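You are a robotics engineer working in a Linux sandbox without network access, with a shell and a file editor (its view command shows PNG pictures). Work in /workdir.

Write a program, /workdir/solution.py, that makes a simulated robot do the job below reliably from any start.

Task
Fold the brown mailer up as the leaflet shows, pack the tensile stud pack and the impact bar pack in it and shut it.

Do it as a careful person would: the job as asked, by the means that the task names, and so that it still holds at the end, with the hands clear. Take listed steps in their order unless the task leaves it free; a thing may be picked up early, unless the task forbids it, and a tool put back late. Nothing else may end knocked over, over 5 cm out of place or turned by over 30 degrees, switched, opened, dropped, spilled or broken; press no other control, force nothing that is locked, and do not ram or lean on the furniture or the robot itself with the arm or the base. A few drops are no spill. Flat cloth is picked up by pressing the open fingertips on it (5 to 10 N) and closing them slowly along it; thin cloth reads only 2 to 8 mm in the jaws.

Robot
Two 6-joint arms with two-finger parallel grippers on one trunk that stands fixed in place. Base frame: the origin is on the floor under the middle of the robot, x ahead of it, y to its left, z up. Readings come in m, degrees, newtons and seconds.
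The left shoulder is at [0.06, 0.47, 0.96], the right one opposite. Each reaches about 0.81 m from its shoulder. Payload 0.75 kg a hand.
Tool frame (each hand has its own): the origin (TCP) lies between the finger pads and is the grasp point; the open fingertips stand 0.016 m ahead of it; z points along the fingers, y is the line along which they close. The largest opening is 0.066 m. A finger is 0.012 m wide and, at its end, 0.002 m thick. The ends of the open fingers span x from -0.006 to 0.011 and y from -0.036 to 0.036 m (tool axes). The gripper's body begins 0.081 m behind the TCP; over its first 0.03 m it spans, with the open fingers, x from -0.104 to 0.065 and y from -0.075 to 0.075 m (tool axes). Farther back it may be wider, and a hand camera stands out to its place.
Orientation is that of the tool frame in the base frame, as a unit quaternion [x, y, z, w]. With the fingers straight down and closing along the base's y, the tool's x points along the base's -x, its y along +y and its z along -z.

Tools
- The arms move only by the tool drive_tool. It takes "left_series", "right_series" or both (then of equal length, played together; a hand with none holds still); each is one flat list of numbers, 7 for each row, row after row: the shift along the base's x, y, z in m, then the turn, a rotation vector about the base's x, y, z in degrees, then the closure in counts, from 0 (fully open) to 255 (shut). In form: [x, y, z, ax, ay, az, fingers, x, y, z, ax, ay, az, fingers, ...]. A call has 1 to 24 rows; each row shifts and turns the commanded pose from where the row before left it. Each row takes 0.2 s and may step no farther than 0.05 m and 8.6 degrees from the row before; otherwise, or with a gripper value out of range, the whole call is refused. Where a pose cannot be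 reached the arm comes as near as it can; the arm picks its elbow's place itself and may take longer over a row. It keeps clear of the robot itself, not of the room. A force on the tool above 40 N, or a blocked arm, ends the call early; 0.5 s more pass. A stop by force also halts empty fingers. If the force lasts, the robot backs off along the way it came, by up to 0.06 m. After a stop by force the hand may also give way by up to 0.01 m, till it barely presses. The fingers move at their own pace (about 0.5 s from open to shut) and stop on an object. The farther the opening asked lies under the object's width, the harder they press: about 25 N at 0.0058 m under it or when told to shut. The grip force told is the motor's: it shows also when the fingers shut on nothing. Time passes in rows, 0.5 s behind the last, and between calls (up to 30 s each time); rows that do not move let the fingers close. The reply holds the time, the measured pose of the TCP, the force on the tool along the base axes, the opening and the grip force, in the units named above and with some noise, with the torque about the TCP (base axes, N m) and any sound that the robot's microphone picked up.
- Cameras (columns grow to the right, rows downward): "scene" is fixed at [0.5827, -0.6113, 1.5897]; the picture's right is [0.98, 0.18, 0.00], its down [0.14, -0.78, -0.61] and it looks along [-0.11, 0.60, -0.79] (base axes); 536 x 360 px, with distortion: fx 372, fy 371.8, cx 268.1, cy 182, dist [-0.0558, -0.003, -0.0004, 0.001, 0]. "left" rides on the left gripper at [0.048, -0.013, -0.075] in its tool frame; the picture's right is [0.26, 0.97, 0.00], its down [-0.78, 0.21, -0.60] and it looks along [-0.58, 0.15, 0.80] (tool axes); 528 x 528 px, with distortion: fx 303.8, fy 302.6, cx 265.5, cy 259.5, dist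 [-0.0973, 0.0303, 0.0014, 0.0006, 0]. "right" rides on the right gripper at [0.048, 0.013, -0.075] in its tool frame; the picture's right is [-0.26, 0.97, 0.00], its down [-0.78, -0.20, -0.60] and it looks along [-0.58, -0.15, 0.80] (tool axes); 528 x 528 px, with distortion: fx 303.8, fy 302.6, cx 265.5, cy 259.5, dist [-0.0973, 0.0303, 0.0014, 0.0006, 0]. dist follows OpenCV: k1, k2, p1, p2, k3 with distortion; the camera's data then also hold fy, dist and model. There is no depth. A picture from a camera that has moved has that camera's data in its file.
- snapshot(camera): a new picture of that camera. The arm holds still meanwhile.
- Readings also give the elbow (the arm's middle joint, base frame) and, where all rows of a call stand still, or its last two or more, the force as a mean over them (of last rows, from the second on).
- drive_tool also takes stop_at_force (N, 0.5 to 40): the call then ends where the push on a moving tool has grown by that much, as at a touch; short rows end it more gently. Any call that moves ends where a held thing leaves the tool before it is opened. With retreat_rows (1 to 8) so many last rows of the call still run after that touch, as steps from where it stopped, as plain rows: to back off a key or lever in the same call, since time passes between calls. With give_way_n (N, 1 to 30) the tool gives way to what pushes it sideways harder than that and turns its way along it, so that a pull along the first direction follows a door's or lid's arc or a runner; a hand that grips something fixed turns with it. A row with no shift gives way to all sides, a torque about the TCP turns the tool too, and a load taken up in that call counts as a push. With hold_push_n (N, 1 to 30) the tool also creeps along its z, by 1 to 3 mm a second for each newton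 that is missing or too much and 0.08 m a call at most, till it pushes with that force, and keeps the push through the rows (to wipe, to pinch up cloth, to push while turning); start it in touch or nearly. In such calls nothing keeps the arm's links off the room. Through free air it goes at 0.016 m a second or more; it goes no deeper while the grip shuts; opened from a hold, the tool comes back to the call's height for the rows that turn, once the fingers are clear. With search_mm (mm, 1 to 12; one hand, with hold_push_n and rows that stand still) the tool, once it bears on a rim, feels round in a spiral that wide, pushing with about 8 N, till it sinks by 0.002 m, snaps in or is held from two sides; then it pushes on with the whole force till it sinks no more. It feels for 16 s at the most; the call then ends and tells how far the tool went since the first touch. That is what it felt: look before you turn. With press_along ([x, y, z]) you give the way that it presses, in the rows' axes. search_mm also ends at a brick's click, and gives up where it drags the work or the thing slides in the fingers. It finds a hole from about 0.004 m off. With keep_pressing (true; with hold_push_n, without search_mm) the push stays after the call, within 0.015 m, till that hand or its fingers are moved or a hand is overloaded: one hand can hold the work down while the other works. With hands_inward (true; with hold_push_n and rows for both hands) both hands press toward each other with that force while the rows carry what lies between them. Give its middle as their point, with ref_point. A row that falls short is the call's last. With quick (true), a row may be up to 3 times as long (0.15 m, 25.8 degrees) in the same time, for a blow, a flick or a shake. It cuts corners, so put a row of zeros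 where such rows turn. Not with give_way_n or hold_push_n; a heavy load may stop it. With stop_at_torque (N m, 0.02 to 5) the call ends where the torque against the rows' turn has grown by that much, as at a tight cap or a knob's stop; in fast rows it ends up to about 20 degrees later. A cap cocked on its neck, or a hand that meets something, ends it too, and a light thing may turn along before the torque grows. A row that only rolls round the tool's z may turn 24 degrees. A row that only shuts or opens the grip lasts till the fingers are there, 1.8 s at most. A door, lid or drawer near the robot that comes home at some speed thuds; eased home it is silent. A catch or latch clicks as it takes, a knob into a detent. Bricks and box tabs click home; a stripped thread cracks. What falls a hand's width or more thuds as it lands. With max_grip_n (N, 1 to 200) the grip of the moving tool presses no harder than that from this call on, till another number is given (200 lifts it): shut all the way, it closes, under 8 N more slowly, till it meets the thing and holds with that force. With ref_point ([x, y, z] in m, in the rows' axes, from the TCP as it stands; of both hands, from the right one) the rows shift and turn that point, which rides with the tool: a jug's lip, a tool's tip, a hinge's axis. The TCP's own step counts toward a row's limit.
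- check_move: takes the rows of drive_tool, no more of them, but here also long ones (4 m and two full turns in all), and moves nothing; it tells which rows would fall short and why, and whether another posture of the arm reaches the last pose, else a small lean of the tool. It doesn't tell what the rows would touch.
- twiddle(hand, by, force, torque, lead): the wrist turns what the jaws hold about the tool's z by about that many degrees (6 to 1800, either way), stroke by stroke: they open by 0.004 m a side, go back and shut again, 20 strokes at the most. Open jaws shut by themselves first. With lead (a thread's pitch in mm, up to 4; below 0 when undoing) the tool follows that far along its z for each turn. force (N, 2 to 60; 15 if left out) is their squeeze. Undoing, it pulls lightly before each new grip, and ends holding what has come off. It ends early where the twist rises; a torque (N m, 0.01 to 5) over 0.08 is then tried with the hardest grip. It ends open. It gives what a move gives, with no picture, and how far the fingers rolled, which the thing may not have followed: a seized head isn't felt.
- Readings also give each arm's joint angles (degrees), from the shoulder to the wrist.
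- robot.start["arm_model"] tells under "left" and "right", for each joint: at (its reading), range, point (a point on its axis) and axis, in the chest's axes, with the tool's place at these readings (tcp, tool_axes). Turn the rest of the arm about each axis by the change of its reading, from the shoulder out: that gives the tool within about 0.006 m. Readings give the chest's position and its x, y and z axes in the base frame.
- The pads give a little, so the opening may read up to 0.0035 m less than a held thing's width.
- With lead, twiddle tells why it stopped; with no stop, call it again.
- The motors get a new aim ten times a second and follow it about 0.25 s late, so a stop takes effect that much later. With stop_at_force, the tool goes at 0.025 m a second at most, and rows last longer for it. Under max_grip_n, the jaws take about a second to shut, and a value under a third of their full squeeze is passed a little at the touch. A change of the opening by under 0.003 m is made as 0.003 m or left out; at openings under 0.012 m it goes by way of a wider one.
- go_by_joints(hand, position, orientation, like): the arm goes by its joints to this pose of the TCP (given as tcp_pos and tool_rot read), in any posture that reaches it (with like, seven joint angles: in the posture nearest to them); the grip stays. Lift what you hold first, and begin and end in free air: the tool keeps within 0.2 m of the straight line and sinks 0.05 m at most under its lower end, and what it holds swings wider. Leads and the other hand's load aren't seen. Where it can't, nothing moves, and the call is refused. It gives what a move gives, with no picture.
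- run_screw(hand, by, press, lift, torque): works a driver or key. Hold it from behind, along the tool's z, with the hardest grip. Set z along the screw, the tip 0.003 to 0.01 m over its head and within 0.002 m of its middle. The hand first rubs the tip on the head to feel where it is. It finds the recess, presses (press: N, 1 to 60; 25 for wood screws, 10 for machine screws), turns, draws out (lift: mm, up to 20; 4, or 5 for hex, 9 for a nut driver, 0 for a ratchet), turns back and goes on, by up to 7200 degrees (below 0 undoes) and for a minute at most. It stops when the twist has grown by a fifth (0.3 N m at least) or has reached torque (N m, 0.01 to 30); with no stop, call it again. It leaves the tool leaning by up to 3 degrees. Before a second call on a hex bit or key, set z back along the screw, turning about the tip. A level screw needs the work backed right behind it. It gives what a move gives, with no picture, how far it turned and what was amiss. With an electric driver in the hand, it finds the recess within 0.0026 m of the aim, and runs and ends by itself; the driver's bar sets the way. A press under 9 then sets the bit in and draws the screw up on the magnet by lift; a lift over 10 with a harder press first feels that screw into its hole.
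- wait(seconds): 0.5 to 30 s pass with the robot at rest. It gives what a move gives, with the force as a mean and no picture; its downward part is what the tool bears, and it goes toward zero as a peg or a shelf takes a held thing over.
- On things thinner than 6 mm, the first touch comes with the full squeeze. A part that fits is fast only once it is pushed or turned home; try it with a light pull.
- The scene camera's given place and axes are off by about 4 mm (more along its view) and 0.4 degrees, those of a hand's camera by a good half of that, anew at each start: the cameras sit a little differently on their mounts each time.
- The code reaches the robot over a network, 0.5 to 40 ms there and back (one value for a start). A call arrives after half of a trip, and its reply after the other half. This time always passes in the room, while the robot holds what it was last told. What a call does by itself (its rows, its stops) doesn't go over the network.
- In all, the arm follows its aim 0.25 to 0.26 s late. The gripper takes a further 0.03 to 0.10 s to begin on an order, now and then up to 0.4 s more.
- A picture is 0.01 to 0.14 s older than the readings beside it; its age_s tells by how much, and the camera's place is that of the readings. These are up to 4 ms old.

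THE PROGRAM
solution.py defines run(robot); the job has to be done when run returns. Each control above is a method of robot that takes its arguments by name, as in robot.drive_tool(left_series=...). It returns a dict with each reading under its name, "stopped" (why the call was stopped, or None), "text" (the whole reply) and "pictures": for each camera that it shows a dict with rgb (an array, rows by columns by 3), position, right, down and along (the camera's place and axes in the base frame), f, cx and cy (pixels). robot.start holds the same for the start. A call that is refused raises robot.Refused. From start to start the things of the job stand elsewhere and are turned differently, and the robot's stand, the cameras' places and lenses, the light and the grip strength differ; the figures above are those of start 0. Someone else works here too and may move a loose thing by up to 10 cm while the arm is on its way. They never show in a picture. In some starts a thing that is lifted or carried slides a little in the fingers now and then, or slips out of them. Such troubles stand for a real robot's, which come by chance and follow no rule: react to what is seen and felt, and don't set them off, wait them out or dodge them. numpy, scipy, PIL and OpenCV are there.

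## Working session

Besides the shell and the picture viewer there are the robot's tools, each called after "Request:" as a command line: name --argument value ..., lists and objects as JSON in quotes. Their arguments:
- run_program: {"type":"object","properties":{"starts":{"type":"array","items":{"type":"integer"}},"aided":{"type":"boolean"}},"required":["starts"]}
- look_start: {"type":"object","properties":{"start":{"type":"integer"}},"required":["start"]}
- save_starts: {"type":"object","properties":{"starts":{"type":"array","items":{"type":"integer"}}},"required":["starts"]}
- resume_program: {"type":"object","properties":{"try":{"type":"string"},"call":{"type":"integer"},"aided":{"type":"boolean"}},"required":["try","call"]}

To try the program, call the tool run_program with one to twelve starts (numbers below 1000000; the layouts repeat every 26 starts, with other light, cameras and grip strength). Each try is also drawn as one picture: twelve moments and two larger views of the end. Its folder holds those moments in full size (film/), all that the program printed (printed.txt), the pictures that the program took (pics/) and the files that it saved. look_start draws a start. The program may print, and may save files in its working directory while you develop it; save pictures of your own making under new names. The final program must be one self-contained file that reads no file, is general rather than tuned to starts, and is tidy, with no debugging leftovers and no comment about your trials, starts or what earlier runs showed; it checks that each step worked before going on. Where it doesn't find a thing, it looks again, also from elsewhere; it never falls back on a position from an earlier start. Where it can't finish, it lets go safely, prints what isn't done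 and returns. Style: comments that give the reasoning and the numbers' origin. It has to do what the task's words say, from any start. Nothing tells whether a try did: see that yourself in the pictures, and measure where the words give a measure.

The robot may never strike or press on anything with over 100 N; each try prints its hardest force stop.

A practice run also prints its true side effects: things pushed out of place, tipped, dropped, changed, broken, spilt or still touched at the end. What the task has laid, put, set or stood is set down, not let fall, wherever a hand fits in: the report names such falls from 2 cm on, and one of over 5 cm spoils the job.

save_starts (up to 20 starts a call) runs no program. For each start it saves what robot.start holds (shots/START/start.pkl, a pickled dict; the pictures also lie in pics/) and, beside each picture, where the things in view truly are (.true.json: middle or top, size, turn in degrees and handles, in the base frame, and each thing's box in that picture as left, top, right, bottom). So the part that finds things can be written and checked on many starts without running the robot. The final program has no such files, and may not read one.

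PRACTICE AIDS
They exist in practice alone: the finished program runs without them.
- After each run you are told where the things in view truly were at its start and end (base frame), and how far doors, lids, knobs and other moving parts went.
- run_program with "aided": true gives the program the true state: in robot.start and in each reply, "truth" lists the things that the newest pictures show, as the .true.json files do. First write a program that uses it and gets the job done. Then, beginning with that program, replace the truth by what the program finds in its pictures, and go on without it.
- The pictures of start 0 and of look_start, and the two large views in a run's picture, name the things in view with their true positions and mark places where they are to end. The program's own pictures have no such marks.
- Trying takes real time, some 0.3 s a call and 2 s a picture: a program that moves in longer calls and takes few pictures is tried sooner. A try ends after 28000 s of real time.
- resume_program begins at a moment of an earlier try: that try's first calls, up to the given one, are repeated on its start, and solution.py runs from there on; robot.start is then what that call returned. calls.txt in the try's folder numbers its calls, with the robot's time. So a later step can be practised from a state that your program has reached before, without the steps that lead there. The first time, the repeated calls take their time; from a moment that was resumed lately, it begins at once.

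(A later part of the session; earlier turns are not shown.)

```bash
cd /workdir; ls; ls dev; wc dev/*.py; cat b.sh
```

```text
__pycache__
b.sh
crop.sh
dev
ed.py
last.sh
lg.sh
mont.py
old
pics
runs
shots
solution.py
start0
sum.sh
view
bot.py
cal1.py
cal2.py
cal3.py
col.py
dry.py
e1.py
e10.py
e11.py
e12.py
e13.py
e14.py
e15.py
e16.py
e17.py
e18.py
e19.py
e2.py
e20.py
e21.py
e22.py
e23.py
e24.py
e25.py
e26.py
e3.py
e30.py
e31.py
e32.py
e33.py
e34.py
e35.py
e36.py
e37.py
e38.py
e39.py
e4.py
e40.py
e41.py
e42.py
e43.py
e44.py
e45.py
e46.py
e47.py
e48.py
e5.py
e50.py
e51.py
e52.py
e53.py
e54.py
e55.py
e56.py
e6.py
e7.py
e8.py
e9.py
geo.py
handview.py
id1.py
id2.py
id3.py
id4.py
id5.py
job.py
lib0.py
look.py
maps.py
maps2.py
maps3.py
mats.pkl
off.py
ops.py
outline.py
packs.py
plan.py
plan2.py
prim.py
see.py
stage.py
util.py
   151    680  10317 dev/bot.py
    22     77   1266 dev/cal1.py
    38    146   2357 dev/cal2.py
    29    110   1992 dev/cal3.py
    21     65   1447 dev/col.py
    56    207   2850 dev/dry.py
    20     59   1572 dev/e1.py
    16     62   1067 dev/e10.py
    23     66   1454 dev/e11.py
    25     67   1467 dev/e12.py
    25     77   1775 dev/e13.py
    34    104   2374 dev/e14.py
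    26     81   1938 dev/e15.py
    12     35    752 dev/e16.py
    15     49   1278 dev/e17.py
    11     28    696 dev/e18.py
     5     19    410 dev/e19.py
    14     33    818 dev/e2.py
     3      7    145 dev/e20.py
    15     59   1131 dev/e21.py
    14     61   1510 dev/e22.py
     3      7    140 dev/e23.py
    13     55   1176 dev/e24.py
     5     18    385 dev/e25.py
     7     24    466 dev/e26.py
    14     48    805 dev/e3.py
     5     29    457 dev/e30.py
     8     26    578 dev/e31.py
    15     54   1306 dev/e32.py
    10     42    981 dev/e33.py
     5     18    277 dev/e34.py
    14     61   1302 dev/e35.py
     9     50    916 dev/e36.py
    10     39    915 dev/e37.py
    11     39    774 dev/e38.py
     3     10    188 dev/e39.py
    14     52   1076 dev/e4.py
     9     33    591 dev/e40.py
    12     51   1024 dev/e41.py
    17     71   1534 dev/e42.py
    13     57   1286 dev/e43.py
     5     23    509 dev/e44.py
    17     94   2140 dev/e45.py
     2      5     54 dev/e46.py
    14     57   1175 dev/e47.py
    17     73   1426 dev/e48.py
    11     40    717 dev/e5.py
     2      4     44 dev/e50.py
    15     36    833 dev/e51.py
     2     16    222 dev/e52.py
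     4      9    159 dev/e53.py
     2      4     52 dev/e54.py
     2      4     68 dev/e55.py
     2      4     76 dev/e56.py
    12     39   1025 dev/e6.py
    17     57   1276 dev/e7.py
    22     78   1661 dev/e8.py
    30    139   1809 dev/e9.py
    82    231   4917 dev/geo.py
    13     36    839 dev/handview.py
    21     69   1654 dev/id1.py
     9     22    561 dev/id2.py
    18     85   1254 dev/id3.py
    23    103   1703 dev/id4.py
    28     93   1752 dev/id5.py
   111    557   9451 dev/job.py
    42    147   2269 dev/lib0.py
    78    442   6900 dev/look.py
    14     36    801 dev/maps.py
    15     50    951 dev/maps2.py
    31    112   2321 dev/maps3.py
    19     87   1316 dev/off.py
   320   1582  25883 dev/ops.py
    63    152   3766 dev/outline.py
   119    706   9655 dev/packs.py
    69    291   4853 dev/plan.py
   135    611  10406 dev/plan2.py
   135    644  10937 dev/prim.py
   130    730  11284 dev/see.py
    43    172   3600 dev/stage.py
    10     27    546 dev/util.py
  2476  10543 185658 total
cd /workdir/dev; cat geo.py bot.py plan2.py ops.py see.py look.py packs.py stage.py job.py $1.py > /workdir/solution.py
```

```bash
cd /workdir; cat dev/ops.py
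```

```text
V=lambda *a:np.array(a,float); O=np.zeros(3); I4=np.eye(4)
def face(ang,name,u,v,off=THICK/2):
    """point on a panel's outer face, and the direction that folds it; u,v are the flat blank's coordinates"""
    T=panel_poses(I4,ang)[name]; return ap(T,[u,v,-off]),T[:3,2]
def low_corner(R,y):
    C=np.array([(x,y,16.) for x in(0,9.5)]); z=C@R[2]; return C[z<z.min()+.3].mean(0)
SIDES=[(d,f) for d in range(-45,46,9) for f in(1,-1)]; SIDECOST=np.array([(d/30)**2 for d,f in SIDES])
def jaws(p,out,lean,w,face=.5,low=False,**k):
    """jaws along out; face>0: the outer finger's pad, face<0: the inner finger's back"""
    R=[tilted(out,lean,d,f) for d,f in SIDES]; y=[f*np.sign(face)*(w/2+abs(face)) for d,f in SIDES]
    return At(p,R,w,[low_corner(r,v) if low else (4.5,v,16) for r,v in zip(R,y)],cost=SIDECOST,**k)
def volume(b,h,W): return swept(b.A[h],[(w.T,w.w) for w in W])
def ear_way(b,name,top=152,r=43):
    sx=1 if name[-1]=='R' else -1; sy=1 if name[0]=='b' else -1; f0=b.ang[name]
    def at(t,gap=0,**k):
        ang={name:t}; p,n=face({**b.ang,**ang},name,sx*(94.9+r),sy*(61.5+np.interp(t,(40,100),(20,26))))
        return At(p-n*gap,n=n,ang=ang,f=n*1.4*(gap==0),cost=(over(ANY[:,:,2]@n,.2,1)/.25)**2*(t<75 and gap==0),**k)
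    g=14+.3*max(-f0,0); return [at(f0,g,back=60),at(f0,g,back=25),at(f0,g)]+[at(t,touch=(name,)) for t in np.r_[np.linspace(f0+12,top-6,8),top]]
def pinch_way(b,name,G,states,away,back=(65,35),w=36,between=()):
    """the hand rides on a panel through these hinge states; G holds the grasps (point, direction, cost) in the flat blank"""
    R=np.array([frame((*z,0),EZ*f) for p,z,c in G for f in(1,-1)]); P=np.repeat([(*p,0) for p,z,c in G],2,0); C=np.repeat([c for p,z,c in G],2)
    def at(ang,d=O,**k): T=panel_poses(I4,{**b.ang,**ang})[name]; return At(ap(T,P)+d,T[:3,:3]@R,ang=ang,cost=C/len(states),skip=(name,),touch=between,B=ang.get('B'),**k)
    return [at(states[0],back=d,w=w) for d in(*back,0)]+[at(a,w=0) for a in states]+[at(states[-1],V(*e),back=d,w=14) for d,e in away]
def wing_way(b,k,l0,end=48):
    sx=1 if k=='R' else -1; w0=b.ang['wing'+k]
    G=[((sx*(87+r),120.6+u),(-sx*np.sin(np.radians(g)),-np.cos(np.radians(g))),((g-12)/15)**2+((r-32)/5)**2) for r,u in((28,83),(33,81),(38,79)) for g in range(0,50,5)]
    S=[(l0,w0),((l0-2)/2,w0),(-2,w0),(-2,15),(-2,30),(-1,45),(0,60),(0,75),(2,93),(14,93),(26,92),(38,91),(end,91)]
    return pinch_way(b,'wing'+k,G,[dict(lid=l,wingL=t,wingR=t) for l,t in S],((0,O),(28,O),(32,(sx*35,0,10)),(32,(sx*45,0,60))))
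def lid_way(b,x,u,angles,f=3,gap=12):
    def at(t,g=0,**k):
        ang={'lid':t}; p,n=face({**b.ang,**ang},'lid',x,120.6+u); return At(p-n*g,n=n,ang=ang,f=n*f*(g==0),cost=(1+ANY[:,:,2]@-n)*6,**k)
    return [at(angles[0],gap,back=50),at(angles[0],gap)]+[at(t,touch=('lid','tuck')) for t in angles]
def backstop_way(b,x=-5):
    """shut fingers behind the back wall: their flank overhangs its upper edge"""
    R=ANY[ANY[:,2,2]<-np.cos(np.radians(46))]; C=R@(CORNERS-TIP).T; D=R@np.array([(u,v,-1) for u in(-.42,.27) for v in(-.39,.39)]).T; z=40
    y=np.minimum(C[:,1],C[:,1]+D[:,1]*(59-z-C[:,2])/np.maximum(D[:,2],.2)).min(1); p=np.c_[x+0*y,62.9-y,z+0*y]
    return [At(p+d,R,cost=((y+10)/5)**2,touch=t) for d,t in(((0,14,60),()),((0,12,0),()),((0,-1,0),('back','lid')))]
def tuck_way(b,k,top=92):
    sx=1 if k=='R' else -1; l=b.ang['lid']; t0=b.ang['tuck']
    G=[((sx*67,240.1+r),(-sx*np.cos(np.radians(g)),-np.sin(np.radians(g))),((r-27)/5)**2+(g/20)**2) for r in(23,27,31) for g in range(-15,36,5)]
    return pinch_way(b,'tuck',G,[dict(lid=l,tuck=t) for t in np.linspace(t0,top,7)]+[dict(lid=l,tuck=t) for t in(top-18,top-36)],((0,O),(28,O),(45,(0,0,10)),(45,(0,-10,60))),w=22)
def corner_way(b,sx,d=28,w=42,x=0):
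    """open jaws across the lid's front corner: one finger on the tuck, one over the lid"""
    l0,t0=b.ang['lid'],b.ang['tuck']; S=[(a,f) for a in range(0,41,5) for f in(1,-1)]
    def at(l,t,g,off=0,**k):
        ang=dict(lid=l,tuck=t); A={**b.ang,**ang}; p,n=face(A,'tuck',x,240.1+d,1.4+off); q,m=face(A,'lid',x,240.1,1.4+g); h=(p-q)@m; y=(-h*m+np.sqrt(w*w-h*h)*np.cross(EX,m)*-1*-1*np.sign(np.cross(EX,m)[1]))/w
        z=np.cross(EX,y); z*=np.sign(z@m); R=[frame(z-sx*EX*np.tan(np.radians(a)),y*f) for a,f in S]
        pt=[(4.5 if a==0 else 9.5*(r[:,0]@z>0),-f*w/2,16) for r,(a,f) in zip(R,S)]
        return At(p,R,w,pt,ang=ang,cost=[(a/25)**2 for a,f in S],f=(n*np.interp(t-t0,[0,45],[0,4])+m*np.interp(l-l0,[3,15],[0,3]))*(off==0),skip=('lid','tuck'),**k)
    return [at(l0,t0,10,8,back=50),at(l0,t0,10,8)]+[at(l0+dl,t,g) for dl,t,g in((0,t0+10,8),(2,(t0+100)/2+5,6),(3,100,4),(3,112,2))]+[at(max(l,l0+4),t,0) for l,t in((59,112),(63,112),(67,111),(70,109),(73,107),(74,105))]
def hold_way(b,spots,lean=45,**k):
    tilt=np.degrees(np.arccos(-ANY[:,2,2])); i=tilt<lean+1
    R=np.tile(ANY[i],(len(spots),1,1)); p=np.repeat([(x,y,1.4) for x,y,*_ in spots],i.sum(),0); c=np.concatenate([(tilt[i]/30)**2+sum(s[2:]) for s in spots])
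    return [At(p,R,n=-EZ,cost=c,back=z,**k) for z in(70,30,0)]
class Edge:
    """a free edge of the flat blank: its point e, outward direction, the hinge that it turns about, the lift's angle and forces"""
    def __init__(s,e,out,c,axis,top,fn,ft,names,fade=((25,50),(1,.6))): s.insist=names==('front',) and top<45; s.fade=fade; s.e=V(*e,-1.4); s.out=out; s.c=V(*c,-1.4); s.axis=axis; s.top=top; s.fn=fn; s.ft=ft; s.names=names
    def X(s,t,shift=O): return about(s.c+shift,s.axis*t)
LID=('back','lid','tuck','wingL','wingR')
def back_edge(ft=6.2,top=39): return Edge((-112,224.8),hor(109.6),(0,66),EX,top,1.8,ft,LID,((28,39),(1,.9)))
def front_edge(x,top=51): return Edge((x,-120.4),-EY,(0,-61.5),-EX,top,3.4,10,('front',))
def side_edge(k):
    sx=1 if k=='R' else -1; return Edge((sx*221.7,0),sx*EX,(sx*157.4,0),-sx*EY,51,2.2,9,('outer'+k,'top'+k,'inner'+k))
def pry_way(E):
    J=lambda p,**k:jaws(p,E.out,8,66,1,True,skip=E.names,**k)
    return [J(E.e+E.out*9+EZ*70),J(E.e+E.out*9+EZ*9),J(E.e+E.out*9),J(ap(E.X(E.top),E.e))]
OVER=((139,6),(144,9))
def press_force(t,f,out,down): return unit(arc(O,1-down,t+90,out)-down*EZ)*f
def front_way(b,x,t0):
    c=V(x,-61.5,0); out=-EY; e=arc(c,58.9,t0,out,off=1.4); p=V(x,e[1]-6,max(e[2]-9,2)); J=lambda p,l,w,t,**k:jaws(p,out,l,w,.5,True,ang={'front':t},skip=('front',),**k)
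    S=[J(p+EZ*70,14,62,t0),J(p,14,62,t0)]
    for t,l,w,m,d in((t0+5,15,62,9,0),(35,17,60,9,0),(50,20,56,9,0),(65,20,50,10,.2),(80,20,44,11,.5),(95,20,36,12.5,.6),(110,20,28,14,.6),(122,18,20,15,.6),(133,15,14,15.5,.5)):
        t=max(t,t0+5)
        S.append(J(arc(c-EX*max(t-80,0)/7,58.9,t,out,off=1.4)-arc(O,m,max(90-l,t),out),l,w,t,f=arc(O,np.interp(t,[30,110],[3.6,5.2]),max(t,40)+90,out)-arc(O,5*d,t,out)-EX*2*d))
    S+=[J(arc(c-EX*8,44,t,out,off=1.4),14,14,t,f=press_force(t,f,out,.5)) for t,f in OVER]
    for k in S: k.cost=((np.degrees(np.arcsin(-k.R[:,0,2]))-32)/30)**2
    return S
def back_way(b,ang):
    E=back_edge(); x=-35; c=V(x,61.5,0); e=ap(panel_poses(I4,ang)['wingL'],E.e); b0,l0=ang['back'],ang['lid']
    J=lambda p,l,t,d,o=E.out,**k:jaws(p,o,l,0,-2,True,ang={'back':t,'lid':l0+d},touch=LID,**k); p=e-EZ*min(14,e[2]-1)
    S=[J(p+E.out*8+EZ*70,24,b0,0),J(p+E.out*8,24,b0,0)]
    for t,d in((b0+2,2),(b0+11,8),(28,12),(44,12),(60,12),(76,12)):
        t=min(max(t,b0+d),80)
        X=panel_poses(I4,{'back':t,'lid':l0+d})['wingL']; th=t+l0+d; l=np.interp(th,[30,60,95],[24,26,35]); o=unit(E.out+(EY-E.out)*np.interp(th,[45,90],[0,1]))
        S.append(J(ap(X,E.e-E.out*2)-arc(O,16,max(110-l,th),EY),l,t,d,o,f=X[:3,:3]@(-E.out*np.interp(th,[25,50],[1.5,0])+EZ*1.6)))
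    S+=[J(arc(c-EX*30,100,93,EY,off=1.4),45,88,8,EY,f=-EY*2.5)]+[J(arc(c,49,t,EY,off=1.4),l,t,d-l0,EY,f=arc(O,f,t+90,EY)) for t,l,d,f in((92,45,0,4.5),(105,45,0,5),(120,44,-5,6.5),(132,42,-22,9))]
    S+=[J(arc(c,49,t,EY,off=1.4),42,t,104-t-l0,EY,f=press_force(t,f+3,EY,.5)) for t,f in OVER]
    return S+[jaws(c+p,EY,l,0,-2,True,skip=LID) for p,l in(((0,-25,45),42),((0,5,52),45),((-20,30,110),40),((-60,30,190),30))]
HULL=np.array([c[:3]+c[3:]*u for c in BOXES for u in np.ndindex(5,5,5) for u in[np.array(u)/2-1] if (abs(u)==1).sum()>1],np.float32)
def lid_stop(at):
    """how well the hand stops the lid while the back wall goes over"""
    P=HULL@np.swapaxes(at.R,1,2).astype(np.float32)+(at.T[:,None,:3,3]-arc((0,61.5,0),59.1,144,EY)).astype(np.float32); d=np.hypot(P[...,1],P[...,2]); a=np.degrees(np.arctan2(P[...,2],P[...,1])); x=abs(P[...,0])
    wide=np.where((x<np.where(d<120,145,92))&(d<185),a,150).min(1); a=np.where((x<80)&(d<165),a,150); i=a.argmin(1); k=np.arange(len(i)); a=a[k,i]
    return ((a-104)/5)**2+(over(d[k,i],100,999)/10)**2+(over(a-wide,0,3)/2)**2
class Side:
    """one double side wall as a chain of three hinges"""
    def __init__(s,k): s.k=k; s.sx=1 if k=='R' else -1; s.out=s.sx*EX; s.names=('outer'+k,'top'+k,'inner'+k); s.C=s.out*98.3
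    def at(s,o,t,i,d,off=1.4): return arc(s.C+arc(O,59.1,o,s.out)+arc(O,6.7,o+t,s.out),d,o+t+i,s.out,off=off)
    def tip(s,o,t,i,lean,m): return s.at(o,t,i,57.6)-arc(O,m,max(110-lean,o+t+i),s.out)
    def J(s,p,l,w,face=-2,**k): return jaws(p,s.out,l,w,face,skip=s.names+('fear'+s.k,'bear'+s.k),**k)
    def lift(s,ang):
        o0,t0,i0=[ang[n] for n in s.names]; out=s.out; p=s.tip(o0,t0,i0,35,15); p[2]=max(p[2],1); S=[s.J(p+out*8+EZ*70,35,0),s.J(p+out*8,35,0),s.J(p,35,0,f=-out*1.5)]
        for o,l,m in((12,38,15),(27,42,16),(45,44,18),(60,42,20),(75,38,22),(90,34,24)):
            S.append(s.J(s.tip(o,t0+8,i0+8,l,m),l,0,f=arc(O,1.4,o+t0+i0+106,out)))
        return S
    def roll(s,ang):
        o0,t0,i0=[ang[n] for n in s.names]; out=s.out; p=s.tip(o0,t0,i0,38,38)+arc(O,15,o0+t0+i0-90,out); S=[s.J(p+arc(O,70,62,out),38,0),s.J(p,38,0)]; i=i0+12
        for o,l,w in((o0+8,38,0),((o0+96)/2,36,0),(88,34,10)): o=min(o,max(o0+8,190-t0-i0)); S.append(s.J(s.tip(o,t0+6,i0+6,l,39),l,w,f=arc(O,2,o+t0+i0+125,out)))
        for t,l,w in((18,32,18),(35,28,26),(55,24,34),(72,20,38)):
            t=min(max(t,t0+6),118-i); S.append(s.J(s.at(92,t,i,18),l,w,f=arc(O,4.5,92+t+i+90+max(60-t,0)/2,out)))
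        return S+[s.J(out*x+EZ*z,l,w,-.1,f=-EZ*f) for x,z,l,w,f in((72,46,14,36,4),(69,35,8,36,3),(67,23,3,36,2),(66,10,0,36,1))]
def brace_way(sx,states):
    """open fingers laid across the sloping corners of both ears of one side, for these angles of the front and back wall, heights above them and forces"""
    out=sx*EX; S=[(l,f) for l in(48,54,60) for f in(1,-1)]; R=np.array([frame(-out*np.sin(np.radians(l))-EZ*np.cos(np.radians(l)),EY*f) for l,f in S])
    pt=[(14.3,0,0) if r[2,0]<0 else (-7.2,0,0) for r in R]; N=('fear'+'LR'[sx>0],'bear'+'LR'[sx>0])
    def at(front,back,up,f):
        a,c=[arc(out*94.9+EY*sy*61.5,48.8,t,sy*EY,off=-44) for sy,t in((-1,front),(1,back))]; d=c-a
        return At((a+c)/2+EZ*up,rot(EX*np.degrees(np.arctan2(d[2],d[1])))@R,min(66,np.linalg.norm(d)-16),pt,cost=[(l-54)**2/36 for l,_ in S],skip=N,f=-EZ*f)
    return [at(*s) for s in states]
def brace(b,o,s,goal=87.3):
    walls=lambda:V(b.ang['front'],b.ang['back']); sx=-1 if o.h=='left' else 1; t=walls()
    W=o.plan(brace_way(sx,[(*t,70,0),(*t,9,0),(*t,0,4),(*t,0,10),(goal,goal,0,10)]),'brace',same=True); o.arrive(W[:2]); o.follow(W[2:4],v=12,hold=2); o.names=('front','back','fearL','bearL'); o.say('on',True)
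    for k in range(4):
        s.look(move=False,loose=dict(front=3.,back=3.)); t=walls(); log('   walls',t.round(1),b.true and (b.true['front'],b.true['back']))
        if abs(t-goal).max()<1.5: break
        n=int(abs(t-goal).max()/3)+1; S=[Way(b,a,W[0].i) for a in brace_way(sx,[(*(t+(goal-t)*u),0,10) for u in np.linspace(0,1,n+1)])]; X=inv(S[0].T)@o.a.goal; dw=o.a.width-S[0].w
        o.go(*[(w.T@X,w.f,np.clip(w.w+dw,0,66)) for w in S[1:]],v=12,hold=3,free=False); b.ang.update(front=goal,back=goal); o.say('braced',True)
class Hand:
    def __init__(s,b,h): s.b=b; s.h=h; s.a=b.A[h]; s.names=()
    def T(s,p,R=None): R=s.R if R is None else R; return s.b.B0@pose(R,np.asarray(p,float)-R@s.a.pt)
    @property
    def p(s): return s.b.tip(s.h)
    @property
    def R(s): return (inv(s.b.B0)@s.a.goal)[:3,:3]
    @property
    def aim(s): return ap(inv(s.b.B0)@s.a.goal,s.a.pt)
    @property
    def F(s): return s.b.B0[:3,:3].T@s.a.force
    @property
    def other(s): return Hand(s.b,OTHER[s.h])
    def go(s,*W,**k): return s.b.go(**{s.h:list(W)},**k)
    def to(s,p,f=None,w=None,v=40,free=False,**k): return s.go((s.T(p),f,w),v=v,free=free,**k)
    def say(s,t,snap=False):
        if snap: s.b.snap('scene')
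        s.b.say(t+f' w={s.a.w:.0f}',*s.names,hands=[s.h])
    def plan(s,S,tag='',**k): return plan(s.b,s.h,S,tag,**k)
    def follow(s,W,v=50,w=30,free=False,loaded=True,**k):
        s.a.pt=W[-1].pt; return s.go(*[(x.T,x.f*loaded,x.w) for x in W],v=v,w=w,free=free,**k)
    def arrive(s,W):
        s.a.pt=W[0].pt; travel(s.b,s.h,W[0].T,W[0].w)
        if len(W)>1: s.follow(W[1:],80,free=True); s.b.settle(s.h)
    def trace(s,W,fmax=10,gain=.8,v=40,w=25,tag='',snap=(),x=O):
        """the load that the model lacks is learnt from the joints' deflection"""
        for i,k in enumerate(W):
            t=k.f+x; t=t*min(1,fmax/(np.linalg.norm(t)+1e-9)); s.a.pt=k.pt
            s.go((k.T,t,k.w),v=v,w=w,free=False); x=t-k.f+gain*(s.F-t)
            if tag: s.say(f'{tag}{i}',i in snap)
        return x
    def leave(s,d=None):
        if s.b.holder and s.b.holder[0]==s.h: s.b.holder=None
        d=-70*s.R[:,2] if d is None else V(*d); goal=s.T(s.aim+d)
        if s.go((s.T(s.aim),O,None),s.T(s.aim+unit(d)*15),goal,v=80)['stopped']: s.go((goal,O,None),v=80)
    def home(s): home(s.b,s.h)
    def look(s,**k): look(s.b,[s.h],**k)
    def hold(s,spots,avoid,f=16,extra=(),cost=None,**k):
        S=hold_way(s.b,spots,**k); o=s.other.a
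        if cost: S[-1].cost=S[-1].cost+cost(S[-1])
        s.press(s.plan(S,'hold',avoid=np.vstack([avoid,swept(o,[(o.goal,o.width)])]),extra=extra,same=True),f)
    def press(s,W,f):
        s.arrive(W[:2]); glance(s.b,OTHER[s.h]); p=W[-1].p; s.to(p+EZ*6,free=True,v=60); s.b.settle(s.h); s.to(p,v=25); s.to(p,f=-EZ*f,hold=1); s.b.holder=(s.h,f); s.say('hold')
    def dwell(s,t=20): s.b.take(s.b.r.wait(seconds=t))
    def pry(s,W,E):
        """friction lift: open jaws, the outer finger's pad on the edge"""
        s.arrive(W[:2]); out=E.out; s.to(E.e+out*9-EZ,f=-EZ*4,v=15,hold=1); s.say('landed')
        if s.p[2]<-4.6: s.to(E.e+out*9+EZ,f=O,v=20); s.to(E.e+out*1.5+EZ,v=20,hold=1); s.to(E.e+out*1.5-EZ,f=-EZ*3,v=15,hold=1); s.say('again')
        s.to(E.e*[1,1,0]+EZ*s.p[2]-out*1.5,f=-out*E.ft-EZ*3,v=15,hold=1)
        for _ in range(3):
            if -s.F@out>E.ft*.6: break
            s.to(s.p-out*2,v=15,hold=1)
        s.say('push'); p=s.p; s.go(*[(s.T(p+EZ*z),-out*E.ft+EZ*f,None) for z,f in((0,-2),(0,-1),(0,0),(.4,.4),(.8,.8))],hold=1,free=False); s.say('eased'); p=s.p*[1,1,0]+p*EZ; X=lambda t:E.X(t,p-E.e)
        s.go(*[(s.T(ap(X(t),p)),X(t)[:3,:3]@(-out*E.ft*np.interp(t,*E.fade)+EZ*E.fn*min(1,t/14)),None) for t in np.linspace(E.top/13,E.top,6)],v=45,free=False); s.say('pry')
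        short=np.degrees(np.linalg.norm(s.aim-s.p)/np.linalg.norm((E.e-E.c)@np.cross(np.eye(3),E.axis)))
        if E.insist and short>4: t=E.top+short; s.go((s.T(ap(X(t),p)),X(t)[:3,:3]@(-out*E.ft*np.interp(t,*E.fade)+EZ*E.fn*1.2),None),v=45,free=False); s.say('more')
        s.go(*[(s.T(ap(X(t),p+out*d)),O,None) for d,t in((3,E.top-5),(12,E.top*.6))],v=40,free=False); s.leave((0,0,60))
    def overfold(s,W,name,c,out,r,goal,f):
        """pushes a wall over in steps, each aimed from where the fingertip has got to, and lets the crease set"""
        def angle(): d=s.p-c; return np.degrees(np.arctan2(d[2],d@out))-.7
        t=angle(); force=lambda t,f:press_force(t,f,out,np.interp(t,(108,135),(0,.45)))
        for k in range(20):
            s.say(f'over {t:.1f} f {f:.0f}')
            if t>goal-2.5: break
            u=min(t+(10 if t<125 else 6),goal); k=min(W,key=lambda k:abs(k.ang[name]-u)); s.a.pt=k.pt; s.go((s.T(arc(c,r,u+.7,out),k.R),force(u,f),k.w),v=25,hold=1,free=False); t0,t=t,angle()
            if f>=21 and t<t0+1: break
            f=min(21,f+np.clip((u-t)*.5,.5,4))
        s.to(s.p,f=force(t,f*.85)); s.dwell(25); s.say(f'held {angle():.1f}')
def pinch(b,h,force=14): b.grip(h,255,6,max_grip_n=force); b.A[h].pinching=True
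def release(b,h,w=14): b.grip(h,cnt(w),3,max_grip_n=200); b.A[h].pinching=False
def until(done,op,tries):
    for _ in range(tries):
        if done(): return
        op()
    need(done())
def raise_back(b):
    s=Hand(b,'left'); s.names=('back','lid','bearL'); E=back_edge(); lifted=lambda:b.ang['back']*1.6+b.ang['lid']>4
    P=s.plan(pry_way(E),'pry',avoid=(),same=True); W=s.plan(back_way(b,dict(back=7,lid=1)),'back',avoid=())
    s.other.hold([(-20+dx,y,abs(dx)/30+(y+40)/25) for dx in(0,30,60) for y in(-48,-32,-16)],volume(b,s.h,P+W[:-4]),20,cost=lid_stop,lean=54)
    forces=iter((4,4.7,5.4,6.2))
    def pry(): s.pry(P,back_edge(6.2,20)); s.say('first',True); s.pry(P,back_edge(next(forces))); b.ang.update(back=5,lid=-1); s.look(back=(0,12,1),lid=(-4,12,1))
    until(lifted,pry,4); W=s.plan(back_way(b,b.ang),'back')
    s.arrive(W[:2]); s.follow(W[2:5],v=50); s.say('lift'); s.follow(W[5:8],v=80); s.say('up'); s.follow(W[8:10],v=70); s.follow(W[10:11],v=30); s.overfold(W[10:-4],'back',V(W[-5].p[0],61.5,0),EY,49,146,5)
    b.ang.update(back=83,lid=-12); s.follow(W[-4:-2],v=60); s.follow(W[-2:],v=100,free=True); s.other.leave(); look(b,back=(40,100),lid=(-40,20),bearL=(-20,4),bearR=(-20,4))
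def front_plans(b,ways,offsets,ys,same,extra=()):
    """the best of these ways for the right hand, together with a holder as nearly in line with it as there is room"""
    options=[]
    for x,S in ways:
        W=plan(b,'right',S,avoid=(),same=same,strict=False); c=b.last
        if options and c>min(o[0] for o in options): continue
        H=plan(b,'left',hold_way(b,[(x-dx,y,(dx/35)**2) for dx in offsets for y in ys if abs(x-dx)<90]),avoid=volume(b,'right',W),same=True,strict=False,extra=extra); options.append((c+b.last,x,W,H))
    return min(options,key=lambda o:o[0])
def front_pry(b):
    y={x:ap(inv(b.mat)@b.B0,(x,-120,0))[1] for x in(75,40,-40,-75)}
    ways=[(x,pry_way(front_edge(x))) for x in y]
    for x,S in ways: S[0].cost=S[0].cost*(1 if y[x]<-216 else 8)+25*(y[x]>=-216)
    return front_plans(b,ways,(0,20,40),(-20,10,40),True)
def front_sweep(b,t0): return front_plans(b,[(x,front_way(b,x,t0)) for x in(78,55,32)],(25,42,60,80),(12,28),False,[card(b.B0,{**b.ang,'front':t},('front','fearL')) for t in(60,78,96,114,132,150)])
def loosen_front(b):
    s=Hand(b,'right'); s.names=('front','fearR'); o=s.other; top=51 if plate_gap(pose_row(b.B0),'front')[0]>5 else 36
    c,x,P,H=front_pry(b); log('front pry',round(c),x,H[-1].p.round(),'mat y',ap(inv(b.mat)@b.B0,[x,-120,0])[1].round(),top); need(c<100); o.press(H,20)
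    def pry(): s.pry(P,front_edge(x,top)); b.ang['front']=top*.4; s.look(front=(0,30,1))
    until(lambda:b.ang['front']>7,pry,3); o.leave(); look(b)
def raise_front(b):
    s=Hand(b,'right'); s.names=('front','fearR'); o=s.other
    c,x,W,H=front_sweep(b,b.ang['front']); log('front sweep',round(c),x,H[-1].p.round()); need(c<150); o.press(H,22)
    s.arrive(W[:2]); s.follow(W[2:7]); s.say('up'); s.follow(W[7:-2],v=35); s.follow(W[-2:-1],v=25); s.overfold(W[-4:],'front',V(x-8,-61.5,0),-EY,44,145,8)
    b.ang['front']=85; s.follow(W[-3:-9:-1],loaded=False); s.leave((0,-10,70)); o.leave(); look(b,front=(10,104),fearL=(-24,4),fearR=(-24,4))
def fold_ears(b,k):
    s=Hand(b,'right' if k=='R' else 'left'); sx=1 if k=='R' else -1; N=[n for n in('bear'+k,'fear'+k) if b.ang[n]<75]; W=[]; a0=dict(b.ang)
    for n in N: W+=s.plan(ear_way(b,n),n,avoid=()); b.ang[n]=90
    b.ang=a0; s.other.hold([(-sx*x,0,(x-30)/30) for x in(30,50,70)],volume(b,s.h,W),12)
    for n in N:
        wall=PANELS[n]['parent']; s.names=(n,wall); W=s.plan(ear_way(b,n),n); s.arrive(W[:3]); s.follow(W[3:-3],v=60); s.trace(W[-3:],fmax=4,tag=n); s.dwell()
        b.ang[n]=88; s.follow(W[-2:-7:-1],v=70,loaded=False); s.leave(); ranges={wall:(60,94),n:(-20,110,3)}
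        if n==N[-1]: s.other.leave(); look(b,**ranges)
        else: s.look(**ranges)
def roll_side(b,k):
    s=Hand(b,'right' if k=='R' else 'left'); D=Side(k); o=s.other; out=D.out; s.names=D.names+('front','back'); E=side_edge(k); outer,top,inner=D.names; first=not b.latched
    def hold(room): o.hold([(-D.sx*x,0,x/30) for x in(0,25,50,65)],room,18)
    if not first or b.ang[outer]<28:
        P=s.plan(pry_way(E),'pry',same=True,avoid=()); W=s.plan(D.lift(dict(zip(D.names,(0,2,16)))),'lift',avoid=())
        if not first: W+=s.plan(D.roll(dict(zip(D.names,(42,3,18)))),'roll',avoid=())
        hold(volume(b,s.h,P+W))
    def pry(): s.pry(P,E); b.ang.update({top:2,inner:14}); s.look(**{inner:(-2,34)})
    def lift():
        W=s.plan(D.lift(b.ang),'lift'); s.arrive(W[:2]); s.follow(W[2:],v=50); s.say('lift'); b.ang[outer]=42; s.follow(W[-2:-6:-1],loaded=False,v=60); s.leave((30*D.sx,0,60)); s.look(focus=('front','back')*first,**{outer:(0,60),inner:(0,40)})
    until(lambda:D.at(*[b.ang[n] for n in D.names],57.6)[2]>8,pry,5); until(lambda:b.ang[outer]>=28,lift,2)
    if first:
        if b.holder: o.leave()
        b.mark('brace'); brace(b,o,s)
    W=s.plan(D.roll(b.ang),'roll'); s.arrive(W[:2]); s.follow(W[2:-5],v=35,w=15); s.say('top'); s.follow(W[-5:],v=25,w=15); s.say('down')
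    b.ang.update(dict.fromkeys(D.names,90.)); s.a.pt=TIP; s.to(out*85+EZ*11,f=O,w=32,v=20); b.clicks=0
    s.to(out*92+EZ*11,f=O,w=20,v=20,hold=2); s.say('half')
    for _ in range(3):
        if not s.to(out*95+EZ*11,w=5,v=20,hold=5)['stopped']: break
    s.say('shut'); s.to(s.p-EZ*3,f=-EZ*6,v=8,hold=2); s.say('slid'); s.to(s.p,f=O)
    if first and not b.clicks:
        o.leave((0,0,40)); hold(swept(s.a,[(s.T(out*74+EZ*z),60) for z in(12,85)])); s.say('holding')
    for x,w in((91,24),(83,42),(74,60)): s.to(out*x+EZ*12,w=w,v=30)
    s.to(out*74+EZ*85,v=60,free=True); s.say('out',True); b.grip(s.h,255,4)
    if not b.clicks:
        s.to(out*94.5+EZ*68,free=True); b.settle(s.h); s.to(out*94.5+EZ*61,v=15); s.to(out*94+EZ*60.5,f=-EZ*12,hold=3); s.say('press'); s.leave((0,0,30))
    o.leave((0,0,40))
    if b.clicks:
        b.latched.add(k); b.ang.update({'fear'+k:90.,'bear'+k:90.,'front':88.,'back':88.}); look(b,back=(70,94),front=(70,94),lid=(-40,10))
    else: b.ang.update({outer:52,top:37,inner:69,'front':85,'back':81}); look(b,**{outer:(30,96),top:(0,100,4),inner:(0,110,4)})
def shift(b,target,n=13):
    B=b.B0; H={h:Hand(b,h) for h in HANDS}; k=int(max(np.linalg.norm(ap(target,(x,0,0))-ap(B,(x,0,0))) for x in(-128,128))/25)+1
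    Bs=[interp(B,target,u) for u in np.linspace(0,1,k+1)]; W={}; avoid=()
    for h,sx in(('left',-1),('right',1)):
        spots=[(sx*x,y,abs(x-128)/30+abs(y)/40) for x in(30,70,128,185) for y in(-30,0,30)]; at=lambda X,i:hold_way(b,spots,B=X)[i]
        W[h]=plan(b,h,[at(B,0),at(B,2),at(Bs[k//2],2),at(target,2),at(target,0)],'shift',avoid=avoid,same=True); avoid=swept(b.A[h],[(w.T,0) for w in W[h][:2]])
    G={}; P={}
    for h,s in H.items():
        s.arrive(W[h][:1]); h=='left' and glance(b,'right'); P[h]=p=W[h][1].p; s.to(p+EZ*6,free=True,v=70); b.settle(h); s.to(p,v=25); s.to(p,f=(0,0,-n),hold=1); G[h]=inv(B)@s.T((*p[:2],s.p[2]))
    x={h:np.zeros(3) for h in H}
    for X0,X in zip(Bs,Bs[1:]):
        W={}
        for h,s in H.items():
            d=B[:3,:3].T@(ap(X,P[h])-ap(X0,P[h])); f=.35*n*d/max(np.linalg.norm(d),4)+x[h]-EZ*n
            W[h]=[(interp(X0,X,.15)@G[h],f,None),(X@G[h],f,None)]
        b.go(**W,v=40,free=False)
        for h,s in H.items(): x[h]=np.clip(x[h]+.5*(s.F-B[:3,:3].T@s.a.f)*[1,1,0],-2,2)
    b.say('shift')
    for h,s in H.items(): s.a.qd=s.a.q.copy()
    b.go(**{h:[(s.a.goal,(0,0,-n),None),(s.a.goal,(0,0,0),None),s.a.goal@pose(p=[0,0,-15]),s.a.goal@pose(p=[0,0,-70])] for h,s in H.items()},v=80)
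    b.B0=target; look(b,slack=30); D=inv(target)@b.B0; log('shifted',D[:2,3],rv(D[:3,:3])[2])
def move_way(b,target):
    """the mailer is taken by its front wall once that stands, else by its lid"""
    states=[dict(B=pose(p=EZ*z)@interp(b.B0,target,u)) for u,z in((0,0),(0,2.5),(.33,2.5),(.67,2.5),(1,2.5),(1,0))]; away=((0,O),(35,O),(70,O))
    if b.ang['front']>65: return pinch_way(b,'front',[((x,-99),(np.sin(np.radians(g)),np.cos(np.radians(g))),(g/30)**2+abs(x)/60) for x in(-55,-28,28,55) for g in range(-50,51,10)],states,away)
    return pinch_way(b,'lid',[((sx*60,226),(-sx*np.sin(np.radians(g)),-np.cos(np.radians(g))),(g/40)**2) for sx in(-1,1) for g in range(-20,81,10)],states,away,(100,60),between=('tuck','wingL','wingR'))
def plan_move(b,target):
    options=[]
    for u in(1,.66,.4):
        for h in HANDS: X=interp(b.B0,target,u); W=plan(b,h,move_way(b,X),same=True,strict=False,avoid=()); options.append((b.last+40*(1-u),h,W,X,b.low))
        if min(o[0] for o in options)<25: break
    return min(options,key=lambda o:o[0])
def move_box(b,target):
    c,h,W,X,low=plan_move(b,target); log('move',h,round(c),low,X[:2,3].round(),round(yaw_of(X))); need(c<150); s=Hand(b,h); travel(b,OTHER[h],PARK[OTHER[h]])
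    s.arrive(W[:2]); glance(b,h); s.follow(W[2:3],80,free=True); b.settle(h); pinch(b,h); s.say('pinched'); s.follow(W[3:9],v=70,w=20,free=True,hold=1); b.B0=X; s.say('moved')
    release(b,h); s.follow(W[10:],v=80,free=True); look(b,slack=20); D=inv(X)@b.B0; log('moved',D[:2,3],rv(D[:3,:3])[2])
def surroundings(b,mat,board):
    b.mat=mat; b.board=board
    b.things={'leaflet':(mat@pose(rot([-25,0,0]),[0,216,0])@pose(p=[0,50,148]),V(300,50,150)),'board':(board,V(75,100,13))}
def need(c):
    if not c: raise Stop()
def where():
    import traceback; return [l.strip().split(', ',1)[-1] for l in traceback.format_exc().split('\n') if ', line' in l or 'Error' in l][1:]
def run(robot):
    try: main(robot)
    except Exception: log('STOPPED',*where())
```

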